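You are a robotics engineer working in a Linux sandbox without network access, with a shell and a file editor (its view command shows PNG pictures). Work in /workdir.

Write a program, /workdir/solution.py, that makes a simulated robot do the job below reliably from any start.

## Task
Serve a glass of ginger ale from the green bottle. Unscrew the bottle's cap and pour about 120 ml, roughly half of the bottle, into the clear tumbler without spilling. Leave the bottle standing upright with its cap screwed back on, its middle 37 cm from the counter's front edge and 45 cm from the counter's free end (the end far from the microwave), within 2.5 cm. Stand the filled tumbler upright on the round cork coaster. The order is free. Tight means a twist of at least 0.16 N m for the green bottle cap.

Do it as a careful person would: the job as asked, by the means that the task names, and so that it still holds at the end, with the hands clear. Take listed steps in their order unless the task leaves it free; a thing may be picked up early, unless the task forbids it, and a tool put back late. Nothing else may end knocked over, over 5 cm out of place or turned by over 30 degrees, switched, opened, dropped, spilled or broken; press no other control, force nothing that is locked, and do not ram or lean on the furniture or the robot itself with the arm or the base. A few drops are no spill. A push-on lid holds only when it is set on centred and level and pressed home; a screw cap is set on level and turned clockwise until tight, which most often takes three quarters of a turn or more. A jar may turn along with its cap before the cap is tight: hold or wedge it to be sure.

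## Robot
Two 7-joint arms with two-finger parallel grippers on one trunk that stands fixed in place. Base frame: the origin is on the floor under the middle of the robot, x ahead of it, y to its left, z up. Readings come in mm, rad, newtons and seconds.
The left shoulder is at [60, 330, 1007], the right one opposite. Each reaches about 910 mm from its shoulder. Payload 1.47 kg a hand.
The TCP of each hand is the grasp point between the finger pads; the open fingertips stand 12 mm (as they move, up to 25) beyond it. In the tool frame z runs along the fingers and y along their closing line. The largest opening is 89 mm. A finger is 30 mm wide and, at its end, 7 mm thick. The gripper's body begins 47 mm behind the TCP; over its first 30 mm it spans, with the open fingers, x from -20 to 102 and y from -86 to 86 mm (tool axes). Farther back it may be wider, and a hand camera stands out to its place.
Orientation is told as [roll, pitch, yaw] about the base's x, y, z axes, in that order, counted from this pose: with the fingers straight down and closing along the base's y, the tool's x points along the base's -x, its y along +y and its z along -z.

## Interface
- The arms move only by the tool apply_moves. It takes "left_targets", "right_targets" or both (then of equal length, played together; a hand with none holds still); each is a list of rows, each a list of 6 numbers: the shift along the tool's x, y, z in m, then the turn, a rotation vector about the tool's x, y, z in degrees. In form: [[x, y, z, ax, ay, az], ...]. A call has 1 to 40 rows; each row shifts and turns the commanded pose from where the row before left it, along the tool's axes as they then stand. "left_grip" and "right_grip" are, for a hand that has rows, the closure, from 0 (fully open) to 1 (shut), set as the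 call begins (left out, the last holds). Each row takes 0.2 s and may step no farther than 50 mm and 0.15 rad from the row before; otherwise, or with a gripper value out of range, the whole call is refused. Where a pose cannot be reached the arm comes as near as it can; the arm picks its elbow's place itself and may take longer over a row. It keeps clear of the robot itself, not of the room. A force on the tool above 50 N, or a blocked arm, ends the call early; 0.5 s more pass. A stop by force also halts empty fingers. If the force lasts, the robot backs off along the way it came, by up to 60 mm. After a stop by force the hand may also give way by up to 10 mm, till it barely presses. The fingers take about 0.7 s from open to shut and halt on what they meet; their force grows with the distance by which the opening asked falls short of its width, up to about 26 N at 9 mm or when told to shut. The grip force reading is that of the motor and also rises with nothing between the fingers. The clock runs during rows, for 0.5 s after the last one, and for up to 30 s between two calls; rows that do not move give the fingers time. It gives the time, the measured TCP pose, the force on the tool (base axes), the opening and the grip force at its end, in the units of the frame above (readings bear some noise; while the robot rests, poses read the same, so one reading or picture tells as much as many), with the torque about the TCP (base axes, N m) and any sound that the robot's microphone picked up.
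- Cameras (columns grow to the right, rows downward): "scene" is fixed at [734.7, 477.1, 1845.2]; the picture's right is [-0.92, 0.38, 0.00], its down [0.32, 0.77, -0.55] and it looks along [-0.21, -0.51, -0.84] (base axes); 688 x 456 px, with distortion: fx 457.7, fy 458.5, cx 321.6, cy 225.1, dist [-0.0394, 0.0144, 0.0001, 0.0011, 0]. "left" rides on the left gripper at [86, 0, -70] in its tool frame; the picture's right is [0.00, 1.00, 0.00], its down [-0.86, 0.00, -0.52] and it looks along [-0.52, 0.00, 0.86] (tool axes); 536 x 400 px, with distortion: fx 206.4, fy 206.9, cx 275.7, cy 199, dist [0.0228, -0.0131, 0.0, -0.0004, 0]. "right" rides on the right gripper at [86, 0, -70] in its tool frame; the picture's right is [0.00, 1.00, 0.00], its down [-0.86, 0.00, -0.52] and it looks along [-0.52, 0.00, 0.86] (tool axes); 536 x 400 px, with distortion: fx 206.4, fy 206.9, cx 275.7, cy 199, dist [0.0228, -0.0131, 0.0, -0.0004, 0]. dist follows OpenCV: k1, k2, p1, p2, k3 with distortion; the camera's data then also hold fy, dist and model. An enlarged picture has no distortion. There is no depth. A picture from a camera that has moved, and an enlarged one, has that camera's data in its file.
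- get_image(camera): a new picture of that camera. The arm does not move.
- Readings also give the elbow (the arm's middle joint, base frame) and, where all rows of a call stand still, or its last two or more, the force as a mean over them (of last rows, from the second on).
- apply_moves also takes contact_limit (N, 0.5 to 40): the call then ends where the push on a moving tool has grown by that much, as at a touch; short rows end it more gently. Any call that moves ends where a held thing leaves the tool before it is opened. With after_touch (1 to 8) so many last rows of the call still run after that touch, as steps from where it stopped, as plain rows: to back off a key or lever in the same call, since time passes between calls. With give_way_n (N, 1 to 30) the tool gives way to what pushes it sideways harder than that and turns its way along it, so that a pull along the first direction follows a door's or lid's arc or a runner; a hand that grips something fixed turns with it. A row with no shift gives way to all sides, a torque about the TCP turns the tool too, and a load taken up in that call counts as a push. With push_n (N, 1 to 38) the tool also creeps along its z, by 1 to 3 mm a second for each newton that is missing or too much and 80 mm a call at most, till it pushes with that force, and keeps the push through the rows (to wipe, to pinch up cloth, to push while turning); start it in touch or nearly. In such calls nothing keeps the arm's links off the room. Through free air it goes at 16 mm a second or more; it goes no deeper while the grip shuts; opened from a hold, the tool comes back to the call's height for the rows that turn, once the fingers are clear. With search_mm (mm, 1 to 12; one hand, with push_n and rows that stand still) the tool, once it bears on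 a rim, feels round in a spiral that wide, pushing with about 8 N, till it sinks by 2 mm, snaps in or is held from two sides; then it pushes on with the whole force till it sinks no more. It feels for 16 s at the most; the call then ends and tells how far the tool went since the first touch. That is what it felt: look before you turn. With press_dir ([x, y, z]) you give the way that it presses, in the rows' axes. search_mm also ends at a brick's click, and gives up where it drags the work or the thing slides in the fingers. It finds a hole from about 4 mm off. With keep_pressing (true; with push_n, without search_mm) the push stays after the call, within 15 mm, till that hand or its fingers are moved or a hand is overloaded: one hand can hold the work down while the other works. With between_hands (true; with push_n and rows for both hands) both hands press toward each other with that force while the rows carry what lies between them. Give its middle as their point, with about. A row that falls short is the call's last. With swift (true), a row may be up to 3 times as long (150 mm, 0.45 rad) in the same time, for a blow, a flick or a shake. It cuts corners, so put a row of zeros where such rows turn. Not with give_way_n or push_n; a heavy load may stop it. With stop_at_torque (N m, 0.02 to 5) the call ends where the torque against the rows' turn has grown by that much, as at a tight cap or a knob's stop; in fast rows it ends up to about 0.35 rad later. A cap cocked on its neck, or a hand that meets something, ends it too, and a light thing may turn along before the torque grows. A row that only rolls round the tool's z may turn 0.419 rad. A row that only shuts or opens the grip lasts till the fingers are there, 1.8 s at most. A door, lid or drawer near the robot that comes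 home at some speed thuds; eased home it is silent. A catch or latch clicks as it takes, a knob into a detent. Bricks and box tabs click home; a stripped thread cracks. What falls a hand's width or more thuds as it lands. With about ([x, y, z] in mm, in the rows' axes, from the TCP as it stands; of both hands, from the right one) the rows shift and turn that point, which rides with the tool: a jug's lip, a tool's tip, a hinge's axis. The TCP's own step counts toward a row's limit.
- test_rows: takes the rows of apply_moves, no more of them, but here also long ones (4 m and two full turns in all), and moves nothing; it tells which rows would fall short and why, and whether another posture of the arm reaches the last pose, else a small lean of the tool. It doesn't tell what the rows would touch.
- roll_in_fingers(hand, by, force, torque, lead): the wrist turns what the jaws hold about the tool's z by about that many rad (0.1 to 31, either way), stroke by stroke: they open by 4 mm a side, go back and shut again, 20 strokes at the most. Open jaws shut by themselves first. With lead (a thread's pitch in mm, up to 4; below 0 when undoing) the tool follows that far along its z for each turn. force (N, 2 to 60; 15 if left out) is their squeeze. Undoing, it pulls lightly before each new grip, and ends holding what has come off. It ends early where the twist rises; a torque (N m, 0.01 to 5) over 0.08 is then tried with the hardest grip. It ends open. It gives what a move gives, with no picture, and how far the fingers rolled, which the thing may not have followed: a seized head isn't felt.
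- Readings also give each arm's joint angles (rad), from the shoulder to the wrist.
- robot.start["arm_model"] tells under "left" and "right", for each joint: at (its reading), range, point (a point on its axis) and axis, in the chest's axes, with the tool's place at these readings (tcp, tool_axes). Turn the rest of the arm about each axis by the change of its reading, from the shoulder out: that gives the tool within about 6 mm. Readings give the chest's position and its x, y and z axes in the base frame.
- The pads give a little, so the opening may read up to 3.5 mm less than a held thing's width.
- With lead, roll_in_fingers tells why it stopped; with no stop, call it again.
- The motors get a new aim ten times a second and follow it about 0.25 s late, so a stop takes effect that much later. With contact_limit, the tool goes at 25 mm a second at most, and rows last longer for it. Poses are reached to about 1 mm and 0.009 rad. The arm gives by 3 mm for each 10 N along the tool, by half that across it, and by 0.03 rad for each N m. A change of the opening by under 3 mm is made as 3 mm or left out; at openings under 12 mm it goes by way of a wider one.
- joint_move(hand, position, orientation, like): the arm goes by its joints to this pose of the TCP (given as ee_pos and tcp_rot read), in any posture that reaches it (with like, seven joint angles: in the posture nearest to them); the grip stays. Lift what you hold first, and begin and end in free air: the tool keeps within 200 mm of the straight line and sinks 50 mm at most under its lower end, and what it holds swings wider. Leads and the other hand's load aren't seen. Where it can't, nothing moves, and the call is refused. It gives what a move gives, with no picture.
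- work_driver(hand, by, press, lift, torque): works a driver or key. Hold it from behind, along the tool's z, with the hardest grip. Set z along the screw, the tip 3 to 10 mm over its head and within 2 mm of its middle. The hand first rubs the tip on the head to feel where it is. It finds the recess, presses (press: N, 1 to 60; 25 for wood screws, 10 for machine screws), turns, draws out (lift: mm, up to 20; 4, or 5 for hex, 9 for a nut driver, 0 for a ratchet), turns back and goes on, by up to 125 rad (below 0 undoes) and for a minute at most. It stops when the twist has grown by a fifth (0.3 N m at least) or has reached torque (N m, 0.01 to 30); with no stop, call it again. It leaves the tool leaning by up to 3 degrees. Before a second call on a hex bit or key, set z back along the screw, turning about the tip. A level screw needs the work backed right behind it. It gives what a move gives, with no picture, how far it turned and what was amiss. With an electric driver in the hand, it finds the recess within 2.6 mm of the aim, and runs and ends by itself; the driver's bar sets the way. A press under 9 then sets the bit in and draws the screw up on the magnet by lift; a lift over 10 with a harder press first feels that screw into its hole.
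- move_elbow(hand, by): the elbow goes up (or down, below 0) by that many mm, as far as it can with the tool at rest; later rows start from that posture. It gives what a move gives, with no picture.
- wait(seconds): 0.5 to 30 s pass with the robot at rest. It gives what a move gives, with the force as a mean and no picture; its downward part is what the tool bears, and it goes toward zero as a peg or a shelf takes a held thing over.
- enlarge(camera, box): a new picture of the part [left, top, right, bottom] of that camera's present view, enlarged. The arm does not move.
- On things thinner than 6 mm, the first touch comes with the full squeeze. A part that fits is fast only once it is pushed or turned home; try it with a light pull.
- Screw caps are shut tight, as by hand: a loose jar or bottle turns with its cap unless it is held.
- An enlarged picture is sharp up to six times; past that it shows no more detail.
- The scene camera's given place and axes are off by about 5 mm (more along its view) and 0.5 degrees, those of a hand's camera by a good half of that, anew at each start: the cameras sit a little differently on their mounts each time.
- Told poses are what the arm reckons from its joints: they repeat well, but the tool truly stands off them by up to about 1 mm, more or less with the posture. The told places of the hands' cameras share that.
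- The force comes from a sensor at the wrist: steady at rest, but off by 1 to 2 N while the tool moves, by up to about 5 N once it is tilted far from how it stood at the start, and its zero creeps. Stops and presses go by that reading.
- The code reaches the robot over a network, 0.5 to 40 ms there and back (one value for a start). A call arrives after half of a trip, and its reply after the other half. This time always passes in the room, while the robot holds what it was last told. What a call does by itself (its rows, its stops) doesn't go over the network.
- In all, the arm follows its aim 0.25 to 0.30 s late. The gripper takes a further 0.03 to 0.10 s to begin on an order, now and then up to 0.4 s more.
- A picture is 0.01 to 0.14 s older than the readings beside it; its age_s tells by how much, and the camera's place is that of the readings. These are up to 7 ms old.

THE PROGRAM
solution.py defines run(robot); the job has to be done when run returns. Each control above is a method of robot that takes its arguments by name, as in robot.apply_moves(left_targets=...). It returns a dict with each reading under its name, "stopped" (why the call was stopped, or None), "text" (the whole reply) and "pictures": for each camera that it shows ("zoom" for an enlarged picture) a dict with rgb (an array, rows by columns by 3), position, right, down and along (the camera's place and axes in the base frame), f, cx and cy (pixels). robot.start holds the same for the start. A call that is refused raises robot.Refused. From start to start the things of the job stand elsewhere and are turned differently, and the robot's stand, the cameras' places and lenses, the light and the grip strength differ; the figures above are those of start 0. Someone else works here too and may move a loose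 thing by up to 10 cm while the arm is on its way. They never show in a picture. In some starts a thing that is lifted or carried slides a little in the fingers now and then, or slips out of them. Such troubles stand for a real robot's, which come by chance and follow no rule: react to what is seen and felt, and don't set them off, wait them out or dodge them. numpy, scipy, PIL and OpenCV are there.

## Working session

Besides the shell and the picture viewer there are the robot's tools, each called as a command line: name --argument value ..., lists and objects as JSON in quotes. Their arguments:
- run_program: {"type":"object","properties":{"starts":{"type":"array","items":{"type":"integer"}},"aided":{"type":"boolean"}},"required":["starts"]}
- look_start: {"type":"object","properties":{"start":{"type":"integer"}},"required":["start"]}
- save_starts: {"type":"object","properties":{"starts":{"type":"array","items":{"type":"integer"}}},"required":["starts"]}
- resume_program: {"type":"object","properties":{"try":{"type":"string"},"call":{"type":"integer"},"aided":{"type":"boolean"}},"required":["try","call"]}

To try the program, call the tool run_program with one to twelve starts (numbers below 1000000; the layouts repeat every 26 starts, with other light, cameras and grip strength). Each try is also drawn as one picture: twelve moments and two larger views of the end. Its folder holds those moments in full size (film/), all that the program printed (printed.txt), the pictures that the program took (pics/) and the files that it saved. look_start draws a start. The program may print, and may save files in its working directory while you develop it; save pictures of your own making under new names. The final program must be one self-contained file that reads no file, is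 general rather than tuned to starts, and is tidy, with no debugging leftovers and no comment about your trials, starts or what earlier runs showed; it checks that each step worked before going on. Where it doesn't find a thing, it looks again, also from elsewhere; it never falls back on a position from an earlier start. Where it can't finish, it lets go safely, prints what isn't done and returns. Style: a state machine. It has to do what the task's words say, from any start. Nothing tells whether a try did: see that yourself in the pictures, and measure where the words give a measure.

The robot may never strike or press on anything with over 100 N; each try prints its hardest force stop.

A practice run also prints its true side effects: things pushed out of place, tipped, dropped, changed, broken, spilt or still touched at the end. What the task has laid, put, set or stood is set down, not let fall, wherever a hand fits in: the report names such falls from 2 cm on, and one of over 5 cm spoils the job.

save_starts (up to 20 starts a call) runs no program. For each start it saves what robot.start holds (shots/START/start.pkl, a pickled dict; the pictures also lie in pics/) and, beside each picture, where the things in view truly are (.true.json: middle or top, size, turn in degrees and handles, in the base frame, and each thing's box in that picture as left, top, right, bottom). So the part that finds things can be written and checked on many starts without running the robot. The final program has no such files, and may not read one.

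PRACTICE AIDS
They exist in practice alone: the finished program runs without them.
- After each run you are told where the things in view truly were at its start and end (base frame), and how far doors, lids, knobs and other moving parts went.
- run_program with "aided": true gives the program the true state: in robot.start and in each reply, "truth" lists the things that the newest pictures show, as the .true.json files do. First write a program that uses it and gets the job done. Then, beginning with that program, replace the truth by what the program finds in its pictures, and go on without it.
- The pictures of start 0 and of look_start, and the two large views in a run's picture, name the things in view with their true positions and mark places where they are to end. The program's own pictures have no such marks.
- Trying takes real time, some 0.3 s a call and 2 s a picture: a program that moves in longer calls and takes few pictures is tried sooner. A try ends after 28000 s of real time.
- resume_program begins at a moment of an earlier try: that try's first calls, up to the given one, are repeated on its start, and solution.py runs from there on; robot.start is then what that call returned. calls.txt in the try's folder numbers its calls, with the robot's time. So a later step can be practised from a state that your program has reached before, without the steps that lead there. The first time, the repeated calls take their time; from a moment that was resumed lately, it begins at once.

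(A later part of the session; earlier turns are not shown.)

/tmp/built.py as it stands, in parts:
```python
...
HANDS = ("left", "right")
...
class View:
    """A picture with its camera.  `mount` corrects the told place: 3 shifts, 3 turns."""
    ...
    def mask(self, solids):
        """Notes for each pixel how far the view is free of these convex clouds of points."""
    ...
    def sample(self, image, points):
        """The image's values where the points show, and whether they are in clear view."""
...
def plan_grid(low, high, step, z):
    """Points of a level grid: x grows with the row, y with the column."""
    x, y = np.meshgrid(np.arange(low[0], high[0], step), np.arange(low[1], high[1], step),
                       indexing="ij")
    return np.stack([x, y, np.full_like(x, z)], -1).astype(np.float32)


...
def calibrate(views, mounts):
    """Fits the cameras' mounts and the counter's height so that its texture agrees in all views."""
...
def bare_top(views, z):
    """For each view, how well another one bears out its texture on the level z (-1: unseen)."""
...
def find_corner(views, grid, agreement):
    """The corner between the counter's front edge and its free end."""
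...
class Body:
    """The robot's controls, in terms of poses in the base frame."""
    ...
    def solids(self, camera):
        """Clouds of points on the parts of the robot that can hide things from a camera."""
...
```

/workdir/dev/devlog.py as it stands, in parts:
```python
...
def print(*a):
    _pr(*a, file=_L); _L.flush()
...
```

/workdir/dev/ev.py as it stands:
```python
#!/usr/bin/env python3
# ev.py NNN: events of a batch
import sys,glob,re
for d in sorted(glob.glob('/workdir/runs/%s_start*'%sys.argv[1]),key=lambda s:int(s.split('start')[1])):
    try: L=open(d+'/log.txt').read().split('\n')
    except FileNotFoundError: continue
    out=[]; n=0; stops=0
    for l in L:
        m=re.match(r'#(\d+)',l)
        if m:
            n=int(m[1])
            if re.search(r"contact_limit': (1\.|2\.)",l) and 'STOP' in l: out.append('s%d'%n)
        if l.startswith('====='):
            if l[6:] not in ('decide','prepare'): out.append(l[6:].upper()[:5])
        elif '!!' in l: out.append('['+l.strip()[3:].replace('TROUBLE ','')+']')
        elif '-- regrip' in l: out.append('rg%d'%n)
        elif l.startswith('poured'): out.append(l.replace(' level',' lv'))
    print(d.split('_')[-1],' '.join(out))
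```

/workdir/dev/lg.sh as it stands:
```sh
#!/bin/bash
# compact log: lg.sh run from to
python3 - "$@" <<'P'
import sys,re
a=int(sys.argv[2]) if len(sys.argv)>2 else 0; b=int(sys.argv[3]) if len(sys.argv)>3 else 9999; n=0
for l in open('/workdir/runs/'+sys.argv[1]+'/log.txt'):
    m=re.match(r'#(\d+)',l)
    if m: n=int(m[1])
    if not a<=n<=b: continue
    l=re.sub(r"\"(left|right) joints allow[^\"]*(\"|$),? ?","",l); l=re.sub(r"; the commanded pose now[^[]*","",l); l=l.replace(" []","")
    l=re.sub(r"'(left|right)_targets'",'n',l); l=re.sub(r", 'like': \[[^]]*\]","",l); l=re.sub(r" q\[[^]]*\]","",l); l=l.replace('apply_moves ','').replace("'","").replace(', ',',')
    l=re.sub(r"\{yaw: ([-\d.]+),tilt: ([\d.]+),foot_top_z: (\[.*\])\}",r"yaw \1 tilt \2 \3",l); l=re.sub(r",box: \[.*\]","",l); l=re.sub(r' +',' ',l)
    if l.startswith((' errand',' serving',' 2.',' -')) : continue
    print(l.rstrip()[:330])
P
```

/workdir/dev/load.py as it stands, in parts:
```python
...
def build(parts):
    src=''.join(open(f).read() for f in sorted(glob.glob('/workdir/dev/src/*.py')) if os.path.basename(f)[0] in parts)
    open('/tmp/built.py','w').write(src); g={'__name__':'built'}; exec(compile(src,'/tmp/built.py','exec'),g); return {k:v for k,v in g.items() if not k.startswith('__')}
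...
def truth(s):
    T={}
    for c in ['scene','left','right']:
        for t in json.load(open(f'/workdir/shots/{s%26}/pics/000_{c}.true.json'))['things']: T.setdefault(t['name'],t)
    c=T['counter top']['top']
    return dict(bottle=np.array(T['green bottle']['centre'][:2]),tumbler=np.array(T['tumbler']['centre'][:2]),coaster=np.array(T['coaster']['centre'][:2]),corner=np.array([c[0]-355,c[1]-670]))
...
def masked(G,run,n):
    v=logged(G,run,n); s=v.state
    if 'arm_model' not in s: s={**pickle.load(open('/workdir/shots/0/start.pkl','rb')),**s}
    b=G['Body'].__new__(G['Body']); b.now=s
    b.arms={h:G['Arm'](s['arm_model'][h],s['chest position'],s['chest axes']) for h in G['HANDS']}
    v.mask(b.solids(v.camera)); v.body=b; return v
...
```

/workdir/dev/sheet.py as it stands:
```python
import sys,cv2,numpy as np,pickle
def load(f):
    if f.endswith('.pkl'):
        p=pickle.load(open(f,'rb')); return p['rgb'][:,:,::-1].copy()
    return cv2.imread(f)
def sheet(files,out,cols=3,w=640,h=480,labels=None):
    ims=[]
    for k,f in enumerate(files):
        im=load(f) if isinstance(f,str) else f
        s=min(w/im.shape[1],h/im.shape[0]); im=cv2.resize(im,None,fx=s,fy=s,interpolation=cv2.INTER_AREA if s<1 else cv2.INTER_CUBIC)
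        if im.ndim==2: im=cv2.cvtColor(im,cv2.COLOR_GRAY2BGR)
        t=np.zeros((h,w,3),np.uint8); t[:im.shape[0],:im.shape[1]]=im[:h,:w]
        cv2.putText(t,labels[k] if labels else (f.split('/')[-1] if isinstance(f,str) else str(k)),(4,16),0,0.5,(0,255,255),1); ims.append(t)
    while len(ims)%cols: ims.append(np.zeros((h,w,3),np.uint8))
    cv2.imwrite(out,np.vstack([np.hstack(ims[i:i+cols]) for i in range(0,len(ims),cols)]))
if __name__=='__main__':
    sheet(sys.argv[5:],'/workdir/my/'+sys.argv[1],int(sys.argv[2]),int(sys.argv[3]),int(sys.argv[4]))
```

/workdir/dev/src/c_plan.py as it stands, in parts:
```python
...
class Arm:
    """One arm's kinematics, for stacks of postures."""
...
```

```bash
cd /workdir/dev; ./ev.py 020 | cut -c1-1500; ./lg.sh 020_start40 60 80
```

```text
start22 SURVE TRANS TRANS HOLD UNCAP s81 POUR s98 poured 121.0 lv 104.0 V0 222.4 PUT_B rg124 RECAP TRANS TRANS s213 INSPE
start24 SURVE TRANS HOLD UNCAP s60 POUR poured 121.0 lv 105.25 V0 224.4 PUT_B rg100 RECAP TRANS TRANS INSPE
start40 SURVE TRANS TRANS [#73 prepare there is no spot for the cap to wait on] RECOV [#76 prepare there is no spot for the cap to wait on] RECOV [#79 prepare there is no spot for the cap to wait on] RECOV [#82 prepare there is no spot for the cap to wait on] RECOV [#85 prepare there is no spot for the cap to wait on] RECOV [#88 prepare there is no spot for the cap to wait on] RECOV [#91 prepare there is no spot for the cap to wait on] RECOV [#94 prepare there is no spot for the cap to wait on] RECOV [#97 prepare there is no spot for the cap to wait on] RECOV [#100 prepare there is no spot for the cap to wait on] RECOV [#103 prepare there is no spot for the cap to wait on] RECOV [#106 prepare there is no spot for the cap to wait on] RECOV [#109 prepare there is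 no spot for the cap to wait on] RECOV [#112 prepare there is no spot for the cap to wait on] RECOV [#115 prepare there is no spot for the cap to wait on] GIVE_
start42 SURVE TRANS TRANS HOLD UNCAP s93 POUR poured 121.5 lv 122.5 V0 243.7 PUT_B rg134 RECAP TRANS INSPE
start46 SURVE TRANS TRANS HOLD UNCAP s93 POUR poured 120.3 lv 105.25 V0 224.6 PUT_B rg134 RECAP TRANS INSPE
start47 SURVE TRANS TRANS [#63 prepare there is no spot for the cap to wait on] RECOV [#66 prepare there is no spot for the cap to wait on] RECOV [#69 prepare there is no spot for the cap to wait on] RECOV [#72 prepare there is no spot for the cap to wait on] RECOV [#75 prepare there is no spot for the cap to wait on] RECOV [#78 prepare there is no spot for the cap to wait on] RECOV [#81 prepare there is no spot for the cap to wait on] RECOV [#84 prepare there is no spot for the cap to wait on] RECOV [#87 prepare there is no spot for the cap to wait on] RECOV [#90 prepare there is no spot for the cap to wait on] RECOV HOLD UNCAP s114 POUR poured 121.2 lv 105.25 V0 223.5 PUT_B rg156 RECAP TRANS TRANS INSPE
start48 SURVE TRANS TRANS HOLD UNCAP s82 POUR poured 120.7 lv 104.0 V0 220.0 PUT_B rg123 RECAP TRANS TRANS INSPE
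start49 SURVE TRANS [#18 transfer the tumbler has moved by 65 mm] RECOV TRANS TRANS HOLD UNCAP s94 POUR poured 121.2 lv 105.5 V0 222.0 PUT_B rg135 RECAP TRANS TRANS INSPE
start52 SURVE TRANS HOLD UNCAP s58 POUR s74 poured 121.6 lv 105.5 V0 223.8 PUT_B rg101 RECAP TRANS TRANS s187 s189 s191 s195 s197 INSPE
start53 SURVE TRANS TRANS HOLD UNCAP s82 POUR poured 120.2 lv 105.25 V0 223.8 PUT_B rg124 rg135 RECAP TRANS TRANS INSPE
start54 SURVE TRANS TRANS HOLD UNCAP s88 POUR poured 121.4 lv 105.5 V0 224.6 PUT_B rg128 RECAP TRANS TRANS INSPE
start55 SURVE TRANS HOLD UNCAP s57 POUR s74 poured 121.4 lv 105.25 V0 224.7 PUT_B s99 rg102 RECAP TRANS TRANS s187 s191 INSPE
#60 t=94.0 (2s) enlarge {camera: right}
 find tumbler 1 [([527.8,168.1,930.4],0.49),([528.4,158.1,930.4],0.43),([599.0,49.7,930.4],0.3),([632.8,196.0,930.4],0.15)]
#61 t=95.8 (3s) wait {seconds: 0.5} | l p[350.4,520.5,1215.0] w88.8 F[0.09,-0.06,0.26] T[0.0,0.03,0.0] | r p[729.7,-221.4,984.8] w52.8 F[0.11,0.2,0.75] T[-0.13,0.01,0.05]
#62 t=97.4 (4s) {n: 3,contact_limit: 9.0} | r p[730.0,-222.2,1011.5] w52.8 F[0.0,0.0,-1.7] T[-0.11,0.01,0.01]
 truth green bottle [ 729. -221. 1026.] yaw -73.0 tilt 0 [952.0,1101.0]
 truth green bottle cap [ 729. -222. 1097.] yaw -73.0 tilt 0 [1089.0,1104.0]
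#63 t=98.4 (3s) wait {seconds: 0.5} | l p[350.4,520.5,1214.9] w88.8 F[0.1,-0.07,0.26] T[0.0,0.02,0.0] | r p[730.0,-222.1,1011.2] w52.8 F[0.04,0.04,-1.69] T[-0.13,0.01,-0.01]
#64 t=106.0 (17s) {n: 18,contact_limit: 1.8} | r p[610.4,-95.4,1010.3] w52.8 F[0.3,-0.1,-1.6] T[-0.13,0.01,0.04]
 truth green bottle [ 610. -95. 1025.] yaw -73.0 tilt 0 [950.0,1100.0]
 truth green bottle cap [ 610. -95. 1096.] yaw -73.0 tilt 0 [1088.0,1103.0]
#65 t=107.0 (3s) wait {seconds: 0.5} | l p[350.4,520.5,1214.9] w88.8 F[-0.04,-0.08,0.14] T[0.01,-0.01,0.0] | r p[610.3,-95.1,1009.9] w52.8 F[0.28,0.0,-1.64] T[-0.15,0.02,0.04]
#66 t=114.6 (18s) {n: 18,contact_limit: 1.8} | r p[490.1,29.8,1011.1] w52.8 F[-0.1,0.1,-1.6] T[-0.14,0.01,-0.03]
 truth green bottle [ 490. 30. 1026.] yaw -72.0 tilt 0 [951.0,1101.0]
 truth green bottle cap [ 489. 30. 1096.] yaw -72.0 tilt 0 [1089.0,1104.0]
#67 t=115.6 (3s) wait {seconds: 0.5} | l p[350.4,520.5,1214.9] w88.8 F[-0.07,-0.22,0.2] T[0.03,-0.01,0.01] | r p[490.4,29.6,1011.1] w52.8 F[-0.06,0.13,-1.57] T[-0.15,0.02,-0.02]
#68 t=118.2 (6s) {n: 10,contact_limit: 3.5} | r p[489.2,30.5,984.8] w52.8 F[0.5,0.1,0.2] T[-0.17,0.03,0.06] STOP stopped in row 10 (right hand): the force on the tool changed by as much as was asked["stopped in row 10 (right hand): the force on the tool changed by as much as was asked
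 truth green bottle [ 489. 31. 1000.] yaw -72.0 tilt 0 [925.0,1074.0]
 truth green bottle cap [ 489. 31. 1070.] yaw -72.0 tilt 0 [1062.0,1078.0]
#69 t=119.2 (2s) wait {seconds: 0.5} | l p[350.4,520.5,1214.9] w88.8 F[-0.03,-0.34,0.17] T[0.06,-0.01,0.01] | r p[489.2,30.5,984.8] w52.8 F[0.54,0.16,0.64] T[-0.18,0.03,0.05]
#70 t=120.3 (4s) {n: 1,right_grip: 0.0} | r p[489.2,30.5,984.8] w88.3 F[0.4,0.06,0.83] T[-0.17,0.02,0.06]
#71 t=121.5 (3s) {n: 3} | r p[467.9,-46.9,992.1] w88.3 F[0.1,0.5,0.6] T[-0.11,0.01,-0.01]
#72 t=121.5 (3s) enlarge {camera: right}
 find bottle 1 [([490.2,31.9,924.0],1.93),([489.9,31.4,924.0],1.79)]
#73 t=123.1 (4s) {n: 4} | r p[467.8,-47.1,1149.7] w88.3 F[0.4,0.3,1.1] T[-0.17,0.03,0.05]
===== decide
 resting None
===== prepare
 !! #73 prepare TROUBLE there is no spot for the cap to wait on
prepare: there is no spot for the cap to wait on
===== recover
#74 t=123.1 (7s) enlarge {camera: right}
 find bottle 1 [([490.7,32.3,924.0],1.76)]
#75 t=123.1 (3s) enlarge {camera: right}
 find coaster 1 [([525.3,160.1,924.4],1.26)]
#76 t=123.1 (1s) enlarge {camera: right}
 find tumbler 1 [([526.5,161.0,930.4],1.63),([526.5,161.0,930.4],1.63),([513.5,172.0,930.4],0.21),([502.5,188.6,930.4],0.19)]
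===== decide
 resting None
===== prepare
 !! #76 prepare TROUBLE there is no spot for the cap to wait on
prepare: there is no spot for the cap to wait on
===== recover
#77 t=123.1 (9s) enlarge {camera: right}
 find bottle 1 [([490.6,32.2,924.0],1.76)]
#78 t=123.1 (2s) enlarge {camera: right}
 find coaster 1 [([525.2,160.2,924.4],1.29)]
#79 t=123.1 (1s) enlarge {camera: right}
 find tumbler 1 [([526.5,161.0,930.4],1.63),([526.5,161.0,930.4],1.62),([537.2,177.0,930.4],0.27),([510.0,172.0,930.4],0.16)]
===== decide
 resting None
===== prepare
 !! #79 prepare TROUBLE there is no spot for the cap to wait on
prepare: there is no spot for the cap to wait on
===== recover
#80 t=123.1 (8s) enlarge {camera: right}
 find bottle 1 [([490.8,32.5,924.0],1.76)]
```

```bash
cd /workdir/dev; grep -h "corner" ../runs/020_start*/log.txt | cut -c1-60; ./lg.sh 020_start55 1 16; ./lg.sh 020_start55 170 210
```

```text
   corner [ 335.   -549.    924.92] {'left': array([-0.37, -
   corner [ 333.   -697.    925.65] {'left': array([ 4.42,  
   corner [ 386.   -549.    924.43] {'left': array([-1.16, -
   corner [ 385.   -548.    923.81] {'left': array([2.96, 1.
   corner [ 335.   -500.    924.92] {'left': array([-0.53,  
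   corner [ 385.   -549.    924.09] {'left': array([0.27, 0.
   corner [ 335.   -550.    925.22] {'left': array([ 3.7 , -
   corner [ 333.   -699.    924.57] {'left': array([-1.16, -
   corner [ 334.  -698.   924.1] {'left': array([-1.94,  1.8
   corner [ 385.  -547.   924.9] {'left': array([-0.38,  0.7
   corner [ 385.   -548.    924.76] {'left': array([ 0.92, -
   corner [ 293.   -300.    924.63] {'left': array([-0.13,  
#1 t=2.3 (4s) joint_move {hand: left} | l p[400.1,259.8,1219.6] w88.9 F[-0.1,-0.7,-0.4] T[0.1,-0.01,0.01]
 truth green bottle [815. -49. 999.] yaw 84.0 tilt 0 [925.0,1074.0]
 truth tumbler [698. 22. 971.] yaw 124.0 tilt 0 [925.0,1017.0]
 truth coaster [413. 54. 928.] yaw 38.0 tilt 0 [925.0,931.0]
#2 t=7.2 (7s) joint_move {hand: right} | r p[399.9,-259.4,1220.2] w88.9 F[-0.2,0.3,0.1] T[-0.03,-0.03,0.0]
#3 t=7.2 (2s) get_image {camera: left}
#4 t=7.2 (1s) get_image {camera: right}
#5 t=10.1 (4s) {n: 11,n: 11} | l p[479.8,220.4,1191.2] w88.9 F[0.0,0.1,0.2] T[-0.01,0.01,0.0] | r p[479.9,-221.1,1190.1] w88.9 F[-0.5,0.3,0.2] T[-0.04,-0.06,0.0]
 truth green bottle cap [ 815. -49. 1070.] yaw 84.0 tilt 0 [1062.0,1077.0]
#6 t=10.1 (1s) get_image {camera: left}
#7 t=10.1 (2s) get_image {camera: right}
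#8 t=12.2 (3s) {n: 6,n: 6} | l p[600.3,239.5,1178.6] w88.9 F[-0.5,-0.2,-0.2] T[0.02,-0.07,0.0] | r p[600.2,-239.7,1179.1] w88.9 F[-0.1,0.1,1.2] T[-0.03,0.07,0.03]
#9 t=12.2 (2s) get_image {camera: left}
#10 t=12.2 (2s) get_image {camera: right}
 find bottle 9 [([814.7,-49.1,924.6],1.93),([814.5,-48.9,924.6],1.92),([814.5,-48.8,924.6],1.88),([814.7,-49.9,924.6],1.86)]
 find coaster 9 [([413.6,54.4,924.6],2.73)]
 find tumbler 9 [([697.2,22.7,924.6],1.13),([458.7,95.7,924.6],0.05),([626.5,166.5,924.6],0.0),([458.0,-24.7,924.6],-0.07)]
#11 t=12.2 (12s) enlarge {camera: left}
 find tumbler 1 [([695.9,22.4,924.6],2.22),([695.9,22.4,924.6],2.22),([717.5,17.0,924.6],0.24),([714.5,-1.9,924.6],0.16)]
 corner [ 293. -300. 924.63] {left: array([-0.13, 0.37,-4.1 ,-0.01, 0. , 0. ]),right: array([ 2.72, 0.64, 7.62,-0. , 0.01,-0.01]),scene: array([ 3.65, 2.79,-0.91,-0. , 0.01, 0.01])}
===== decide
 resting None
===== prepare
 resting None
===== transfer
#12 t=38.8 (17s) joint_move {hand: left} | l p[350.2,520.1,1214.9] w88.9 F[0.1,0.2,-0.3] T[-0.03,0.0,0.01]
#13 t=42.2 (5s) joint_move {hand: right} | r p[769.7,-114.6,1149.3] w88.9 F[0.4,-0.2,-0.1] T[0.01,-0.02,0.07]
#14 t=42.2 (2s) enlarge {camera: right}
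 find bottle 1 [([816.3,-48.7,924.6],2.19),([816.2,-48.9,924.6],2.06)]
#15 t=44.0 (2s) {n: 4} | r p[769.9,-113.9,993.3] w88.9 F[0.1,-0.4,-0.6] T[0.08,-0.06,0.06]
#16 t=44.0 (3s) enlarge {camera: right}
 find bottle 1 [([815.4,-50.1,924.6],2.18),([815.4,-50.3,924.6],2.01)]
#170 t=422.8 (3s) {n: 3} | r p[429.8,4.4,1066.4] w88.9 F[0.5,0.2,-0.5] T[0.04,0.08,0.0]
#171 t=422.8 (2s) enlarge {camera: right}
 find tumbler 1 [([414.7,53.7,930.6],1.95),([414.7,53.7,930.6],1.95),([431.2,54.9,930.6],0.41),([435.5,38.6,930.6],0.35)]
#172 t=424.1 (4s) {n: 2} | r p[429.6,4.5,1149.8] w88.9 F[0.0,0.3,-0.6] T[0.04,0.03,-0.02]
===== decide
 resting namespace(spot=array([476.66,285.26,924.63]),yaw=np.float64(64.0859696658049),swing=np.float64(-90.0),cost=np.float64(10.836182281425597))
===== transfer
#173 t=426.2 (5s) joint_move {hand: left} | l p[350.5,519.5,1215.0] w88.9 F[0.3,0.2,1.0] T[-0.03,0.02,-0.01]
#174 t=427.7 (4s) joint_move {hand: right} | r p[474.5,46.0,1149.6] w88.9 F[0.3,-0.3,-0.6] T[0.11,0.0,0.04]
#175 t=427.7 (1s) enlarge {camera: right}
 find bottle 1 [([493.1,115.9,924.6],1.85),([491.3,111.2,924.6],1.2)]
#176 t=428.8 (2s) {n: 1} | r p[475.7,45.7,1113.8] w88.9 F[-0.1,-0.3,-0.7] T[0.12,-0.02,-0.03]
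#177 t=428.8 (1s) enlarge {camera: right}
 find bottle 1 [([493.0,115.8,924.6],1.82),([492.8,115.7,924.6],1.74)]
#178 t=433.0 (11s) {n: 8,contact_limit: 4.0} | r p[493.5,116.1,1078.8] w88.9 F[0.0,-0.7,-0.2] T[0.08,-0.01,0.01]
#179 t=433.0 (1s) enlarge {camera: right}
 find bottle 1 [([493.7,117.0,924.6],2.11)]
#180 t=434.2 (3s) wait {seconds: 0.5} | l p[350.5,519.5,1215.0] w88.9 F[-0.15,0.41,0.82] T[-0.05,-0.05,-0.01] | r p[493.6,115.9,1078.8] w88.9 F[0.01,-0.67,-0.24] T[0.09,-0.01,0.01]
#181 t=435.6 (5s) {n: 1,right_grip: 1.0} | r p[493.6,115.9,1078.8] w29.9 F[-0.06,-0.66,-0.21] T[0.06,-0.01,0.01]
 truth green bottle [ 493. 116. 1000.] yaw 101.0 tilt 1 [925.0,1074.0]
 truth green bottle cap [ 494. 116. 1070.] yaw -166.0 tilt 1 [1062.0,1078.0]
#182 t=435.6 (2s) enlarge {camera: left}
 find coaster 1 [([413.0,56.6,924.6],1.64)]
#183 t=435.6 (2s) enlarge {camera: left}
 find tumbler 1 [([414.2,53.9,930.6],1.92),([414.2,53.9,930.6],1.92),([395.9,45.2,930.6],0.34),([408.9,65.7,930.6],0.26)]
#184 t=437.3 (4s) wait {seconds: 0.5} | l p[350.5,519.5,1215.0] w88.9 F[-0.16,0.43,0.79] T[-0.06,-0.03,-0.01] | r p[493.6,115.9,1078.8] w29.9 F[-0.16,-0.7,-0.26] T[0.11,-0.03,0.0]
#185 t=439.0 (5s) {n: 3,contact_limit: 9.0} | r p[493.3,116.2,1105.8] w29.9 F[-0.2,-0.5,-1.8] T[0.12,-0.02,-0.04]
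 truth green bottle [ 493. 116. 1027.] yaw 101.0 tilt 0 [952.0,1101.0]
 truth green bottle cap [ 494. 117. 1097.] yaw -166.0 tilt 0 [1089.0,1105.0]
#186 t=440.0 (4s) wait {seconds: 0.5} | l p[350.5,519.5,1215.0] w88.9 F[-0.17,0.43,0.81] T[-0.05,-0.05,0.0] | r p[493.1,116.4,1105.5] w29.9 F[-0.28,-0.6,-1.94] T[0.17,-0.03,-0.03]
 truth green bottle [ 493. 117. 1026.] yaw 101.0 tilt 0 [952.0,1101.0]
#187 t=441.9 (5s) {n: 9,contact_limit: 1.4} | r p[516.7,120.2,1105.4] w29.9 F[0.1,-0.5,-1.8] T[0.11,-0.01,0.02] STOP stopped in row 4 (right hand): the force on the tool changed by as much as was asked["stopped in row 4 (right hand): the force on the tool changed by as much as was asked
 truth green bottle [ 517. 120. 1027.] yaw 100.0 tilt 0 [952.0,1101.0]
 truth green bottle cap [ 517. 121. 1097.] yaw -167.0 tilt 0 [1089.0,1105.0]
#188 t=442.9 (5s) wait {seconds: 0.5} | l p[350.5,519.5,1215.0] w88.9 F[-0.34,0.22,0.71] T[-0.02,-0.05,-0.01] | r p[516.6,120.5,1105.7] w29.9 F[-0.02,-0.59,-1.7] T[0.11,-0.02,-0.02]
#189 t=446.2 (8s) {n: 7,contact_limit: 1.4} | r p[578.2,132.4,1105.1] w29.9 F[-0.2,-0.8,-1.6] T[0.1,-0.03,0.0]
 truth green bottle [ 578. 133. 1026.] yaw 97.0 tilt 1 [951.0,1101.0]
 truth green bottle cap [ 578. 133. 1097.] yaw -170.0 tilt 1 [1089.0,1104.0]
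#190 t=447.3 (6s) wait {seconds: 0.5} | l p[350.5,519.5,1215.0] w88.9 F[-0.3,0.28,0.85] T[-0.04,-0.06,-0.01] | r p[578.0,132.6,1105.3] w29.9 F[0.01,-0.54,-1.55] T[0.08,-0.01,0.01]
#191 t=451.1 (11s) {n: 9,contact_limit: 1.4} | r p[649.2,147.7,1105.2] w29.9 F[0.5,-0.4,-1.1] T[0.0,0.04,0.08] STOP stopped in row 9 (right hand): the force on the tool changed by as much as was asked["stopped in row 9 (right hand): the force on the tool changed by as much as was asked
 truth green bottle [ 649. 148. 1026.] yaw 95.0 tilt 1 [951.0,1101.0]
 truth green bottle cap [ 650. 148. 1097.] yaw -173.0 tilt 1 [1089.0,1104.0]
#192 t=452.1 (7s) wait {seconds: 0.5} | l p[350.5,519.5,1215.0] w88.9 F[-0.09,0.34,0.65] T[-0.04,-0.04,-0.01] | r p[649.5,147.9,1106.0] w29.9 F[0.35,-0.16,-1.4] T[0.05,0.01,0.03]
#193 t=453.3 (3s) {n: 2,contact_limit: 1.4} | r p[662.8,149.9,1105.9] w29.9 F[-0.1,-0.4,-1.9] T[0.12,-0.04,-0.01]
 truth green bottle [ 663. 150. 1027.] yaw 94.0 tilt 0 [952.0,1101.0]
 truth green bottle cap [ 663. 150. 1097.] yaw -174.0 tilt 0 [1090.0,1105.0]
#194 t=454.3 (4s) wait {seconds: 0.5} | l p[350.5,519.5,1215.0] w88.9 F[-0.13,0.31,0.65] T[-0.02,-0.05,-0.01] | r p[662.5,150.0,1105.8] w29.9 F[-0.04,-0.35,-1.77] T[0.1,-0.05,-0.02]
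#195 t=456.9 (7s) {n: 10,contact_limit: 3.5} | r p[662.8,150.5,1078.8] w29.9 F[0.3,-0.5,-0.1] T[0.1,-0.03,0.04] STOP stopped in row 10 (right hand): the force on the tool changed by as much as was asked["stopped in row 10 (right hand): the force on the tool changed by as much as was asked
 truth green bottle [ 663. 151. 1000.] yaw 94.0 tilt 0 [925.0,1074.0]
 truth green bottle cap [ 663. 151. 1070.] yaw -174.0 tilt 0 [1062.0,1078.0]
#196 t=457.9 (3s) wait {seconds: 0.5} | l p[350.5,519.5,1215.0] w88.9 F[-0.13,0.32,0.67] T[-0.03,-0.03,-0.01] | r p[662.8,150.5,1078.8] w29.9 F[0.23,-0.47,0.01] T[0.07,-0.01,0.04]
#197 t=459.1 (3s) {n: 1,right_grip: 0.0} | r p[662.7,150.6,1078.7] w88.9 F[0.15,-0.42,-0.15] T[0.07,0.0,0.04]
#198 t=460.3 (3s) {n: 3} | r p[635.1,83.7,1112.3] w88.9 F[-0.4,0.3,-0.8] T[0.08,-0.05,-0.07]
#199 t=460.3 (1s) enlarge {camera: right}
 find bottle 1 [([664.1,149.6,924.6],1.98),([663.5,149.1,924.6],1.53)]
#200 t=461.4 (3s) {n: 1} | r p[635.9,82.2,1149.4] w88.9 F[-0.1,-0.4,-0.3] T[0.08,-0.03,-0.01]
===== decide
 resting namespace(spot=array([476.66,285.26,924.63]),yaw=np.float64(64.0859696658049),swing=np.float64(-90.0),cost=np.float64(10.836182281425597))
===== inspect
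#201 t=462.2 (3s) joint_move {hand: left} | l p[350.5,519.5,1215.0] w88.9 F[0.1,0.3,0.9] T[-0.03,-0.01,0.0]
#202 t=465.6 (8s) joint_move {hand: right} | r p[350.1,-519.6,1215.0] w88.9 F[-0.5,0.6,-0.2] T[-0.09,-0.05,0.0]
#203 t=465.6 (2s) enlarge {camera: scene}
 find bottle 1 [([662.4,150.1,924.6],1.9)]
#204 t=465.6 (1s) enlarge {camera: left}
 find coaster 1 [([413.0,56.5,924.6],1.6)]
#205 t=465.6 (2s) enlarge {camera: scene}
 find tumbler 1 [([415.9,55.4,930.6],2.19),([415.9,55.4,930.6],2.19),([405.5,68.7,930.6],0.28),([400.7,32.7,930.6],0.26)]
```

View /workdir/runs/020_start55/film.png

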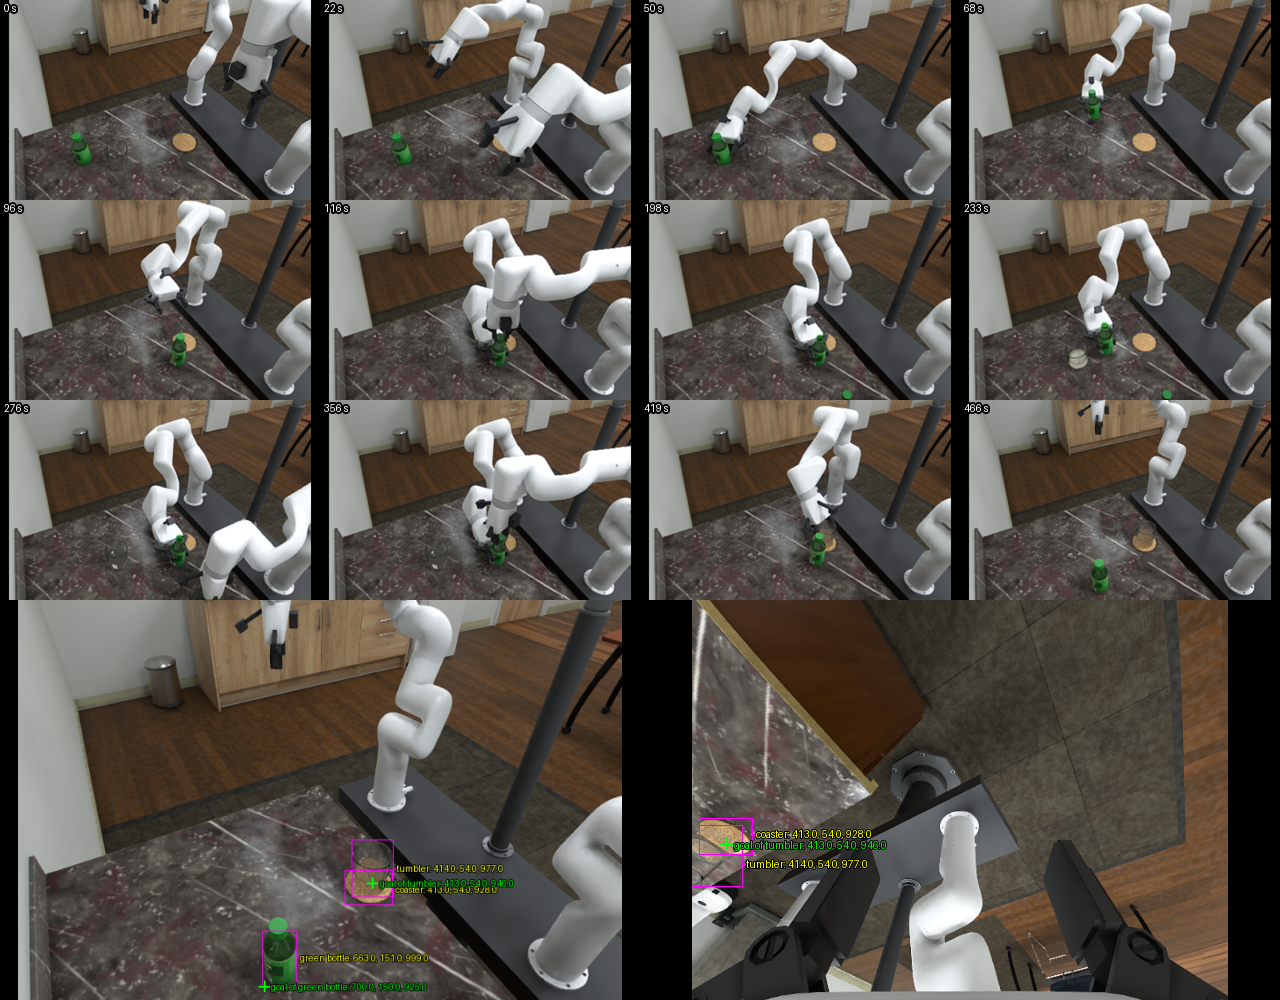

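```bash
cd /workdir/dev; cat load.py; cat t_cal.py | head -40; ls ../runs/020_start55 | head -20; cat vs.py
```

```text
import glob,pickle,json,os,sys,numpy as np
def build(parts):
    src=''.join(open(f).read() for f in sorted(glob.glob('/workdir/dev/src/*.py')) if os.path.basename(f)[0] in parts)
    open('/tmp/built.py','w').write(src); g={'__name__':'built'}; exec(compile(src,'/tmp/built.py','exec'),g); return {k:v for k,v in g.items() if not k.startswith('__')}
np.set_printoptions(precision=2,suppress=True,linewidth=170)
def truth(s):
    T={}
    for c in ['scene','left','right']:
        for t in json.load(open(f'/workdir/shots/{s%26}/pics/000_{c}.true.json'))['things']: T.setdefault(t['name'],t)
    c=T['counter top']['top']
    return dict(bottle=np.array(T['green bottle']['centre'][:2]),tumbler=np.array(T['tumbler']['centre'][:2]),coaster=np.array(T['coaster']['centre'][:2]),corner=np.array([c[0]-355,c[1]-670]))
import cv2
def logged(G,run,n):
    f=glob.glob('/workdir/runs/%s/v%03d*.pkl'%(run,n))[0]; d=pickle.load(open(f,'rb'))
    v=G['View'](d['camera'],{**d['picture'],'rgb':cv2.imdecode(d['png'],1)[:,:,::-1]},d['mount'])
    v.old_clear=cv2.imdecode(d['clear'],0); v.truth=d['truth']; v.state=d['state']; return v
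import types
_B={}
def masked(G,run,n):
    v=logged(G,run,n); s=v.state
    if 'arm_model' not in s: s={**pickle.load(open('/workdir/shots/0/start.pkl','rb')),**s}
    b=G['Body'].__new__(G['Body']); b.now=s
    b.arms={h:G['Arm'](s['arm_model'][h],s['chest position'],s['chest axes']) for h in G['HANDS']}
    v.mask(b.solids(v.camera)); v.body=b; return v
def finds(name,pat='0*'):
    import re
    for f in sorted(glob.glob('/workdir/runs/%s/log.txt'%pat)):
        n=0; run=f.split('/')[-2]
        for l in open(f):
            m=re.match(r'#(\d+)',l)
            if m: n=int(m[1])
            if l.strip().startswith('find %s 1 '%name): yield run,n,eval(l.strip().split(' ',3)[3])
from load import *
globals().update(build('ab'))
from sheet import sheet
def from_rpy(r): return Rotation.from_euler('xyz', r).as_matrix() @ FINGERS_DOWN
def mkview(cam,pic,state,mounts):
    solids=[]
    for h in HANDS:
        p=np.array(state[h+'_ee_pos']); R=from_rpy(state[h+'_tcp_rot'])
        for lo,hi in hand_boxes(state[h+'_width'])[:-1]:
            g=box_points(np.minimum(lo,hi)-2,np.maximum(lo,hi)+2,20)
            solids.append(p+g@R.T)
    return View(cam,pic,mounts[cam],solids)
def survey(d):
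    st=pickle.load(open(d+'/start.pkl','rb')); mounts={n:np.zeros(6) for n in ['left','right','scene']}
    V=[mkview(c,st['pictures'][c],st,mounts) for c in mounts]
    for k in (1,2,3):
        for h in HANDS:
            p=pickle.load(open(f'{d}/v{k}_{h}.pkl','rb')); V.append(mkview(h,p,p['state'],mounts))
    return V,mounts
if __name__=='__main__':
  for s in [3,5,10,12,21,16]:
    V,mounts=survey(f'../runs/007_start{s}')
    t=time.time(); z=calibrate(V,mounts)
    print(s,round(z,2),{n:np.r_[m[:3],np.degrees(m[3:])].round(2).tolist() for n,m in mounts.items()},round(time.time()-t,2))
    if s==5:
        grid=plan_grid(SURVEY_LOW,SURVEY_HIGH,2.,z); ims=[]
        for v in V:
            im,seen=v.sample(v.rgb,grid); im[~seen]//=4; ims.append(im[:,:,::-1].copy())
        sheet(ims,'../my/a.png',3,680,360)
calls.txt
film
film.png
job011.pkl
job036.pkl
job045.pkl
job064.pkl
job095.pkl
job109.pkl
job136.pkl
job172.pkl
log.txt
pics
printed.txt
solution.py
start.pkl
v000_left.pkl
v000_right.pkl
v000_scene.pkl
v003_left.pkl
#!/usr/bin/env python3
# vs.py cols run:num ...  -> contact sheet of logged views
import sys,glob,pickle,cv2,numpy as np
cols=int(sys.argv[1]); ims=[]; run=None
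for a in sys.argv[2:]:
    if ':' in a: run,a=a.split(':')
    for f in sorted(glob.glob('/workdir/runs/%s/v%03d*.pkl'%(run,int(a)))):
        d=pickle.load(open(f,'rb')); im=cv2.imdecode(d['png'],1)
        W=1600//cols if cols>2 else 800
        im=cv2.resize(im,(W,W*3//4),interpolation=cv2.INTER_AREA)
        cv2.putText(im,run+' '+f.split('/')[-1][:-4],(5,18),0,0.55,(0,0,255),2); ims.append(im)
while len(ims)%cols: ims.append(np.zeros_like(ims[0]))
cv2.imwrite('/workdir/my/a.png',np.vstack([np.hstack(ims[i:i+cols]) for i in range(0,len(ims),cols)]))
```

```bash
cd /workdir/dev; cat > t_cor.py <<'E'
from load import *
G=build('abcd'); globals().update(G)
import re
from sheet import sheet
def views_of(run):
    V=[]
    for n in (3,4,6,7,9,10): V.append(masked(G,run,n))
    for c in ('left','right','scene'):
        d=pickle.load(open(f'/workdir/runs/{run}/v000_{c}.pkl','rb'))
        v=View(c,{**d['picture'],'rgb':cv2.imdecode(d['png'],1)[:,:,::-1]},d['mount'])
        b=Body.__new__(Body); b.now=s=d['state']; b.arms={h:Arm(s['arm_model'][h],s['chest position'],s['chest axes']) for h in HANDS}
        v.mask(b.solids(c)); V.append(v)
    mounts={c:np.zeros(6) for c in ('left','right','scene')}
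    for v in V: v.mount=mounts[v.camera]
    return V,mounts
if __name__=='__main__':
    run=sys.argv[1]; V,mounts=views_of(run); top=calibrate(V,mounts)
    grid,ag=bare_top(V,top); print(top,find_corner(V,grid,ag),truth(int(run.split('start')[1]))['corner'])
    g=plan_grid((200,-500),(560,800),1.5,top); ims=[]
    for v in V:
        im,seen=v.sample(v.rgb,g); im[~seen]//=5; ims.append(im[:,:,::-1].copy())
    b=(np.clip(ag.max(0),0,1)*255).astype(np.uint8)[:120,167:]; ims.append(cv2.cvtColor(cv2.resize(b,ims[0].shape[1::-1]),cv2.COLOR_GRAY2BGR))
    cv2.imwrite('/workdir/my/a.png',np.vstack([np.hstack(ims[i:i+2]) for i in range(0,10,2)]))
E
python3 t_cor.py 020_start55
```

```text
924.6352984843403 [ 293.   -300.    924.64] [ 330. -300.]
```

View /workdir/my/a.png

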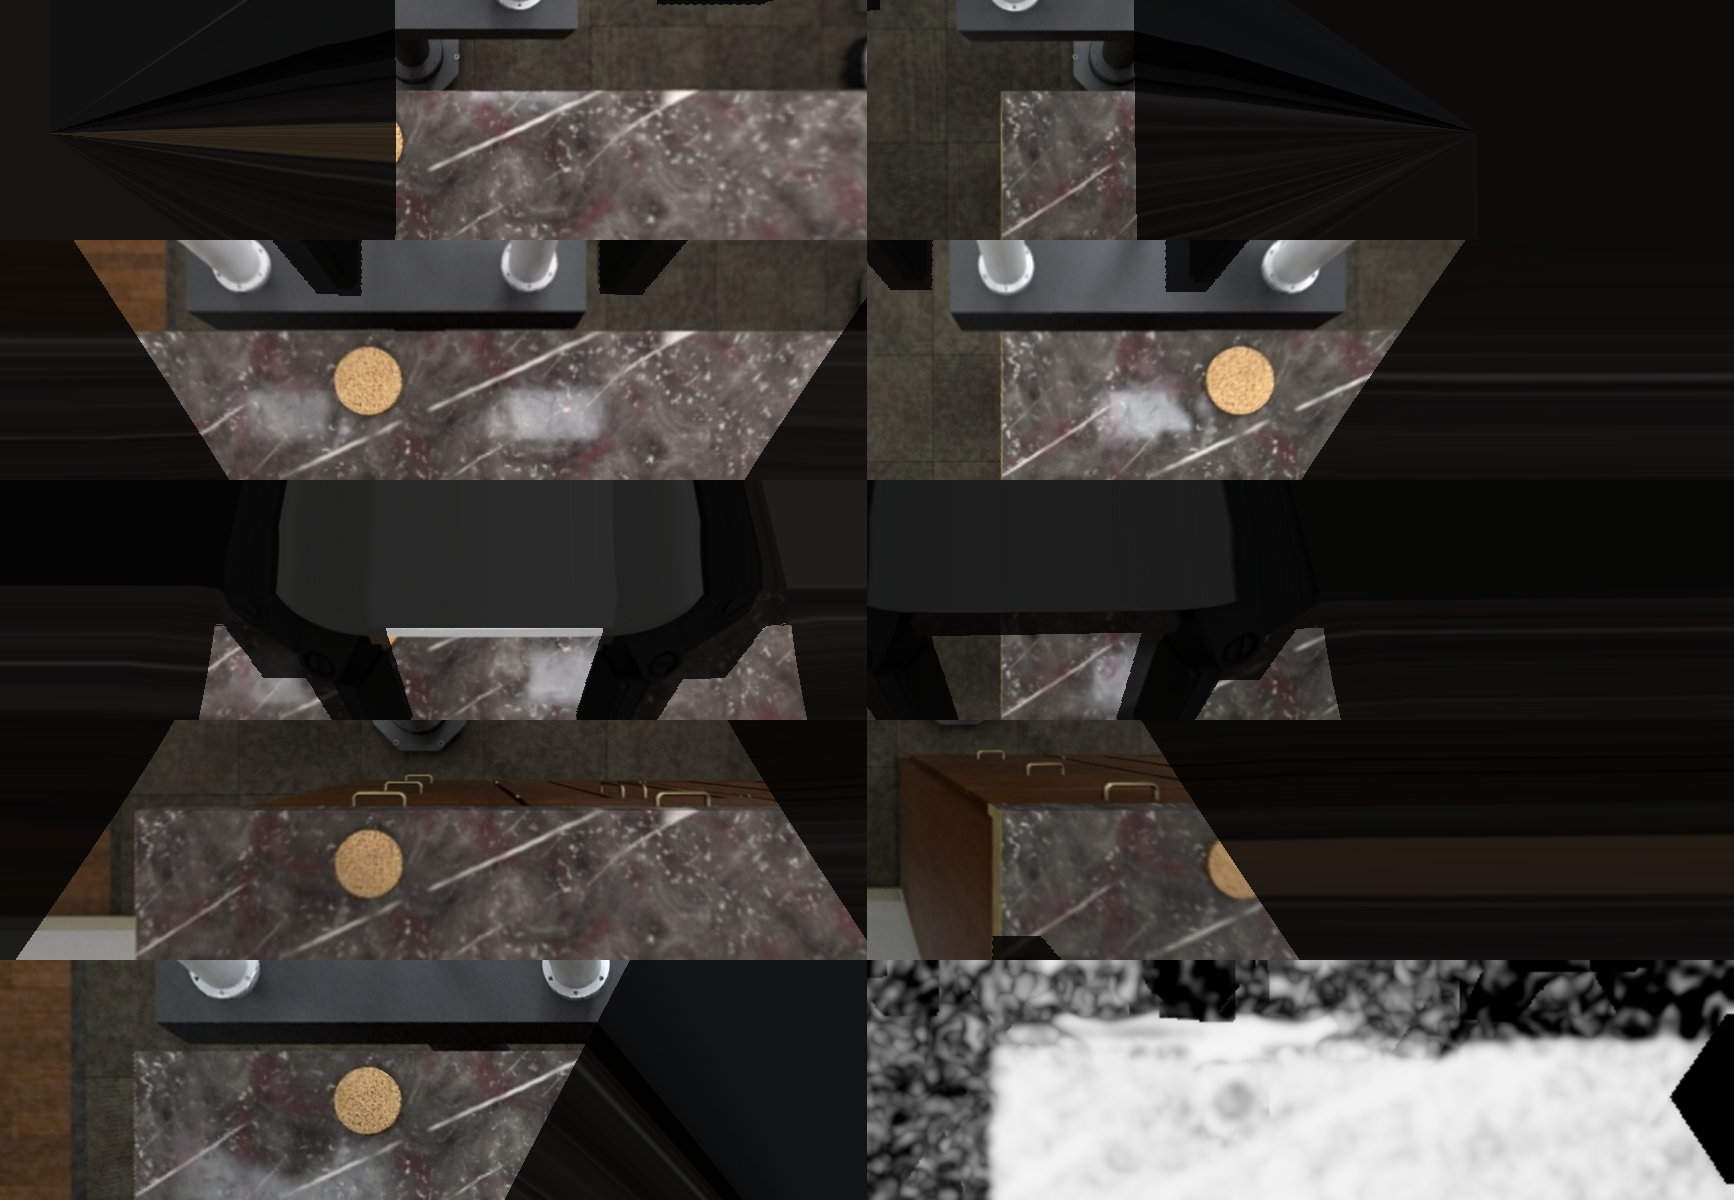

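```bash
cd /workdir/dev; ls ../runs/*/v000_scene.pkl | wc -l; python3 - <<'E'
from load import *
print([truth(s)['corner'].tolist() for s in range(26)])
ims=[cv2.resize(cv2.imread(f'/workdir/shots/{s}/pics/000_scene.png'),(320,212)) for s in range(40)]
cv2.imwrite('/workdir/my/a.png',np.vstack([np.hstack(ims[i:i+5]) for i in range(0,30,5)]))
E
for r in $(ls -d ../runs/*/v000_scene.pkl | cut -d/ -f3); do ls ../runs/$r/v003_left.pkl ../runs/$r/v010_right.pkl >/dev/null 2>&1 && echo -n "$r "; done
```

```text
75
[[330.0, -700.0], [380.0, -550.0], [380.0, -550.0], [330.0, -300.0], [380.0, -600.0], [330.0, -700.0], [380.0, -550.0], [330.0, -600.0], [380.0, -600.0], [380.0, -550.0], [330.0, -550.0], [380.0, -350.0], [330.0, -600.0], [380.0, -550.0], [380.0, -550.0], [330.0, -700.0], [380.0, -550.0], [380.0, -550.0], [330.0, -600.0], [380.0, -600.0], [330.0, -500.0], [380.0, -550.0], [330.0, -550.0], [330.0, -700.0], [330.0, -700.0], [330.0, -600.0]]
009_start0 009_start13 009_start2 009_start5 011_start1 011_start11 011_start26 011_start28 011_start3 011_start31 011_start39 011_start4 011_start6 011_start7 011_start8 011_start9 013_start0 013_start1 013_start10 013_start11 013_start2 013_start3 013_start4 013_start5 013_start6 013_start7 013_start8 013_start9 014_start0 014_start4 014_start5 015_start1 015_start10 015_start11 015_start12 015_start13 015_start14 015_start2 015_start3 015_start6 015_start7 015_start8 015_start9 018_start1 018_start11 018_start16 018_start17 019_start18 019_start19 019_start20 019_start21 019_start22 019_start23 019_start24 019_start25 019_start41 019_start43 019_start44 019_start45 020_start22 020_start24 020_start40 020_start42 020_start46 020_start47 020_start48 020_start49 020_start52 020_start53 020_start54 020_start55 
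```

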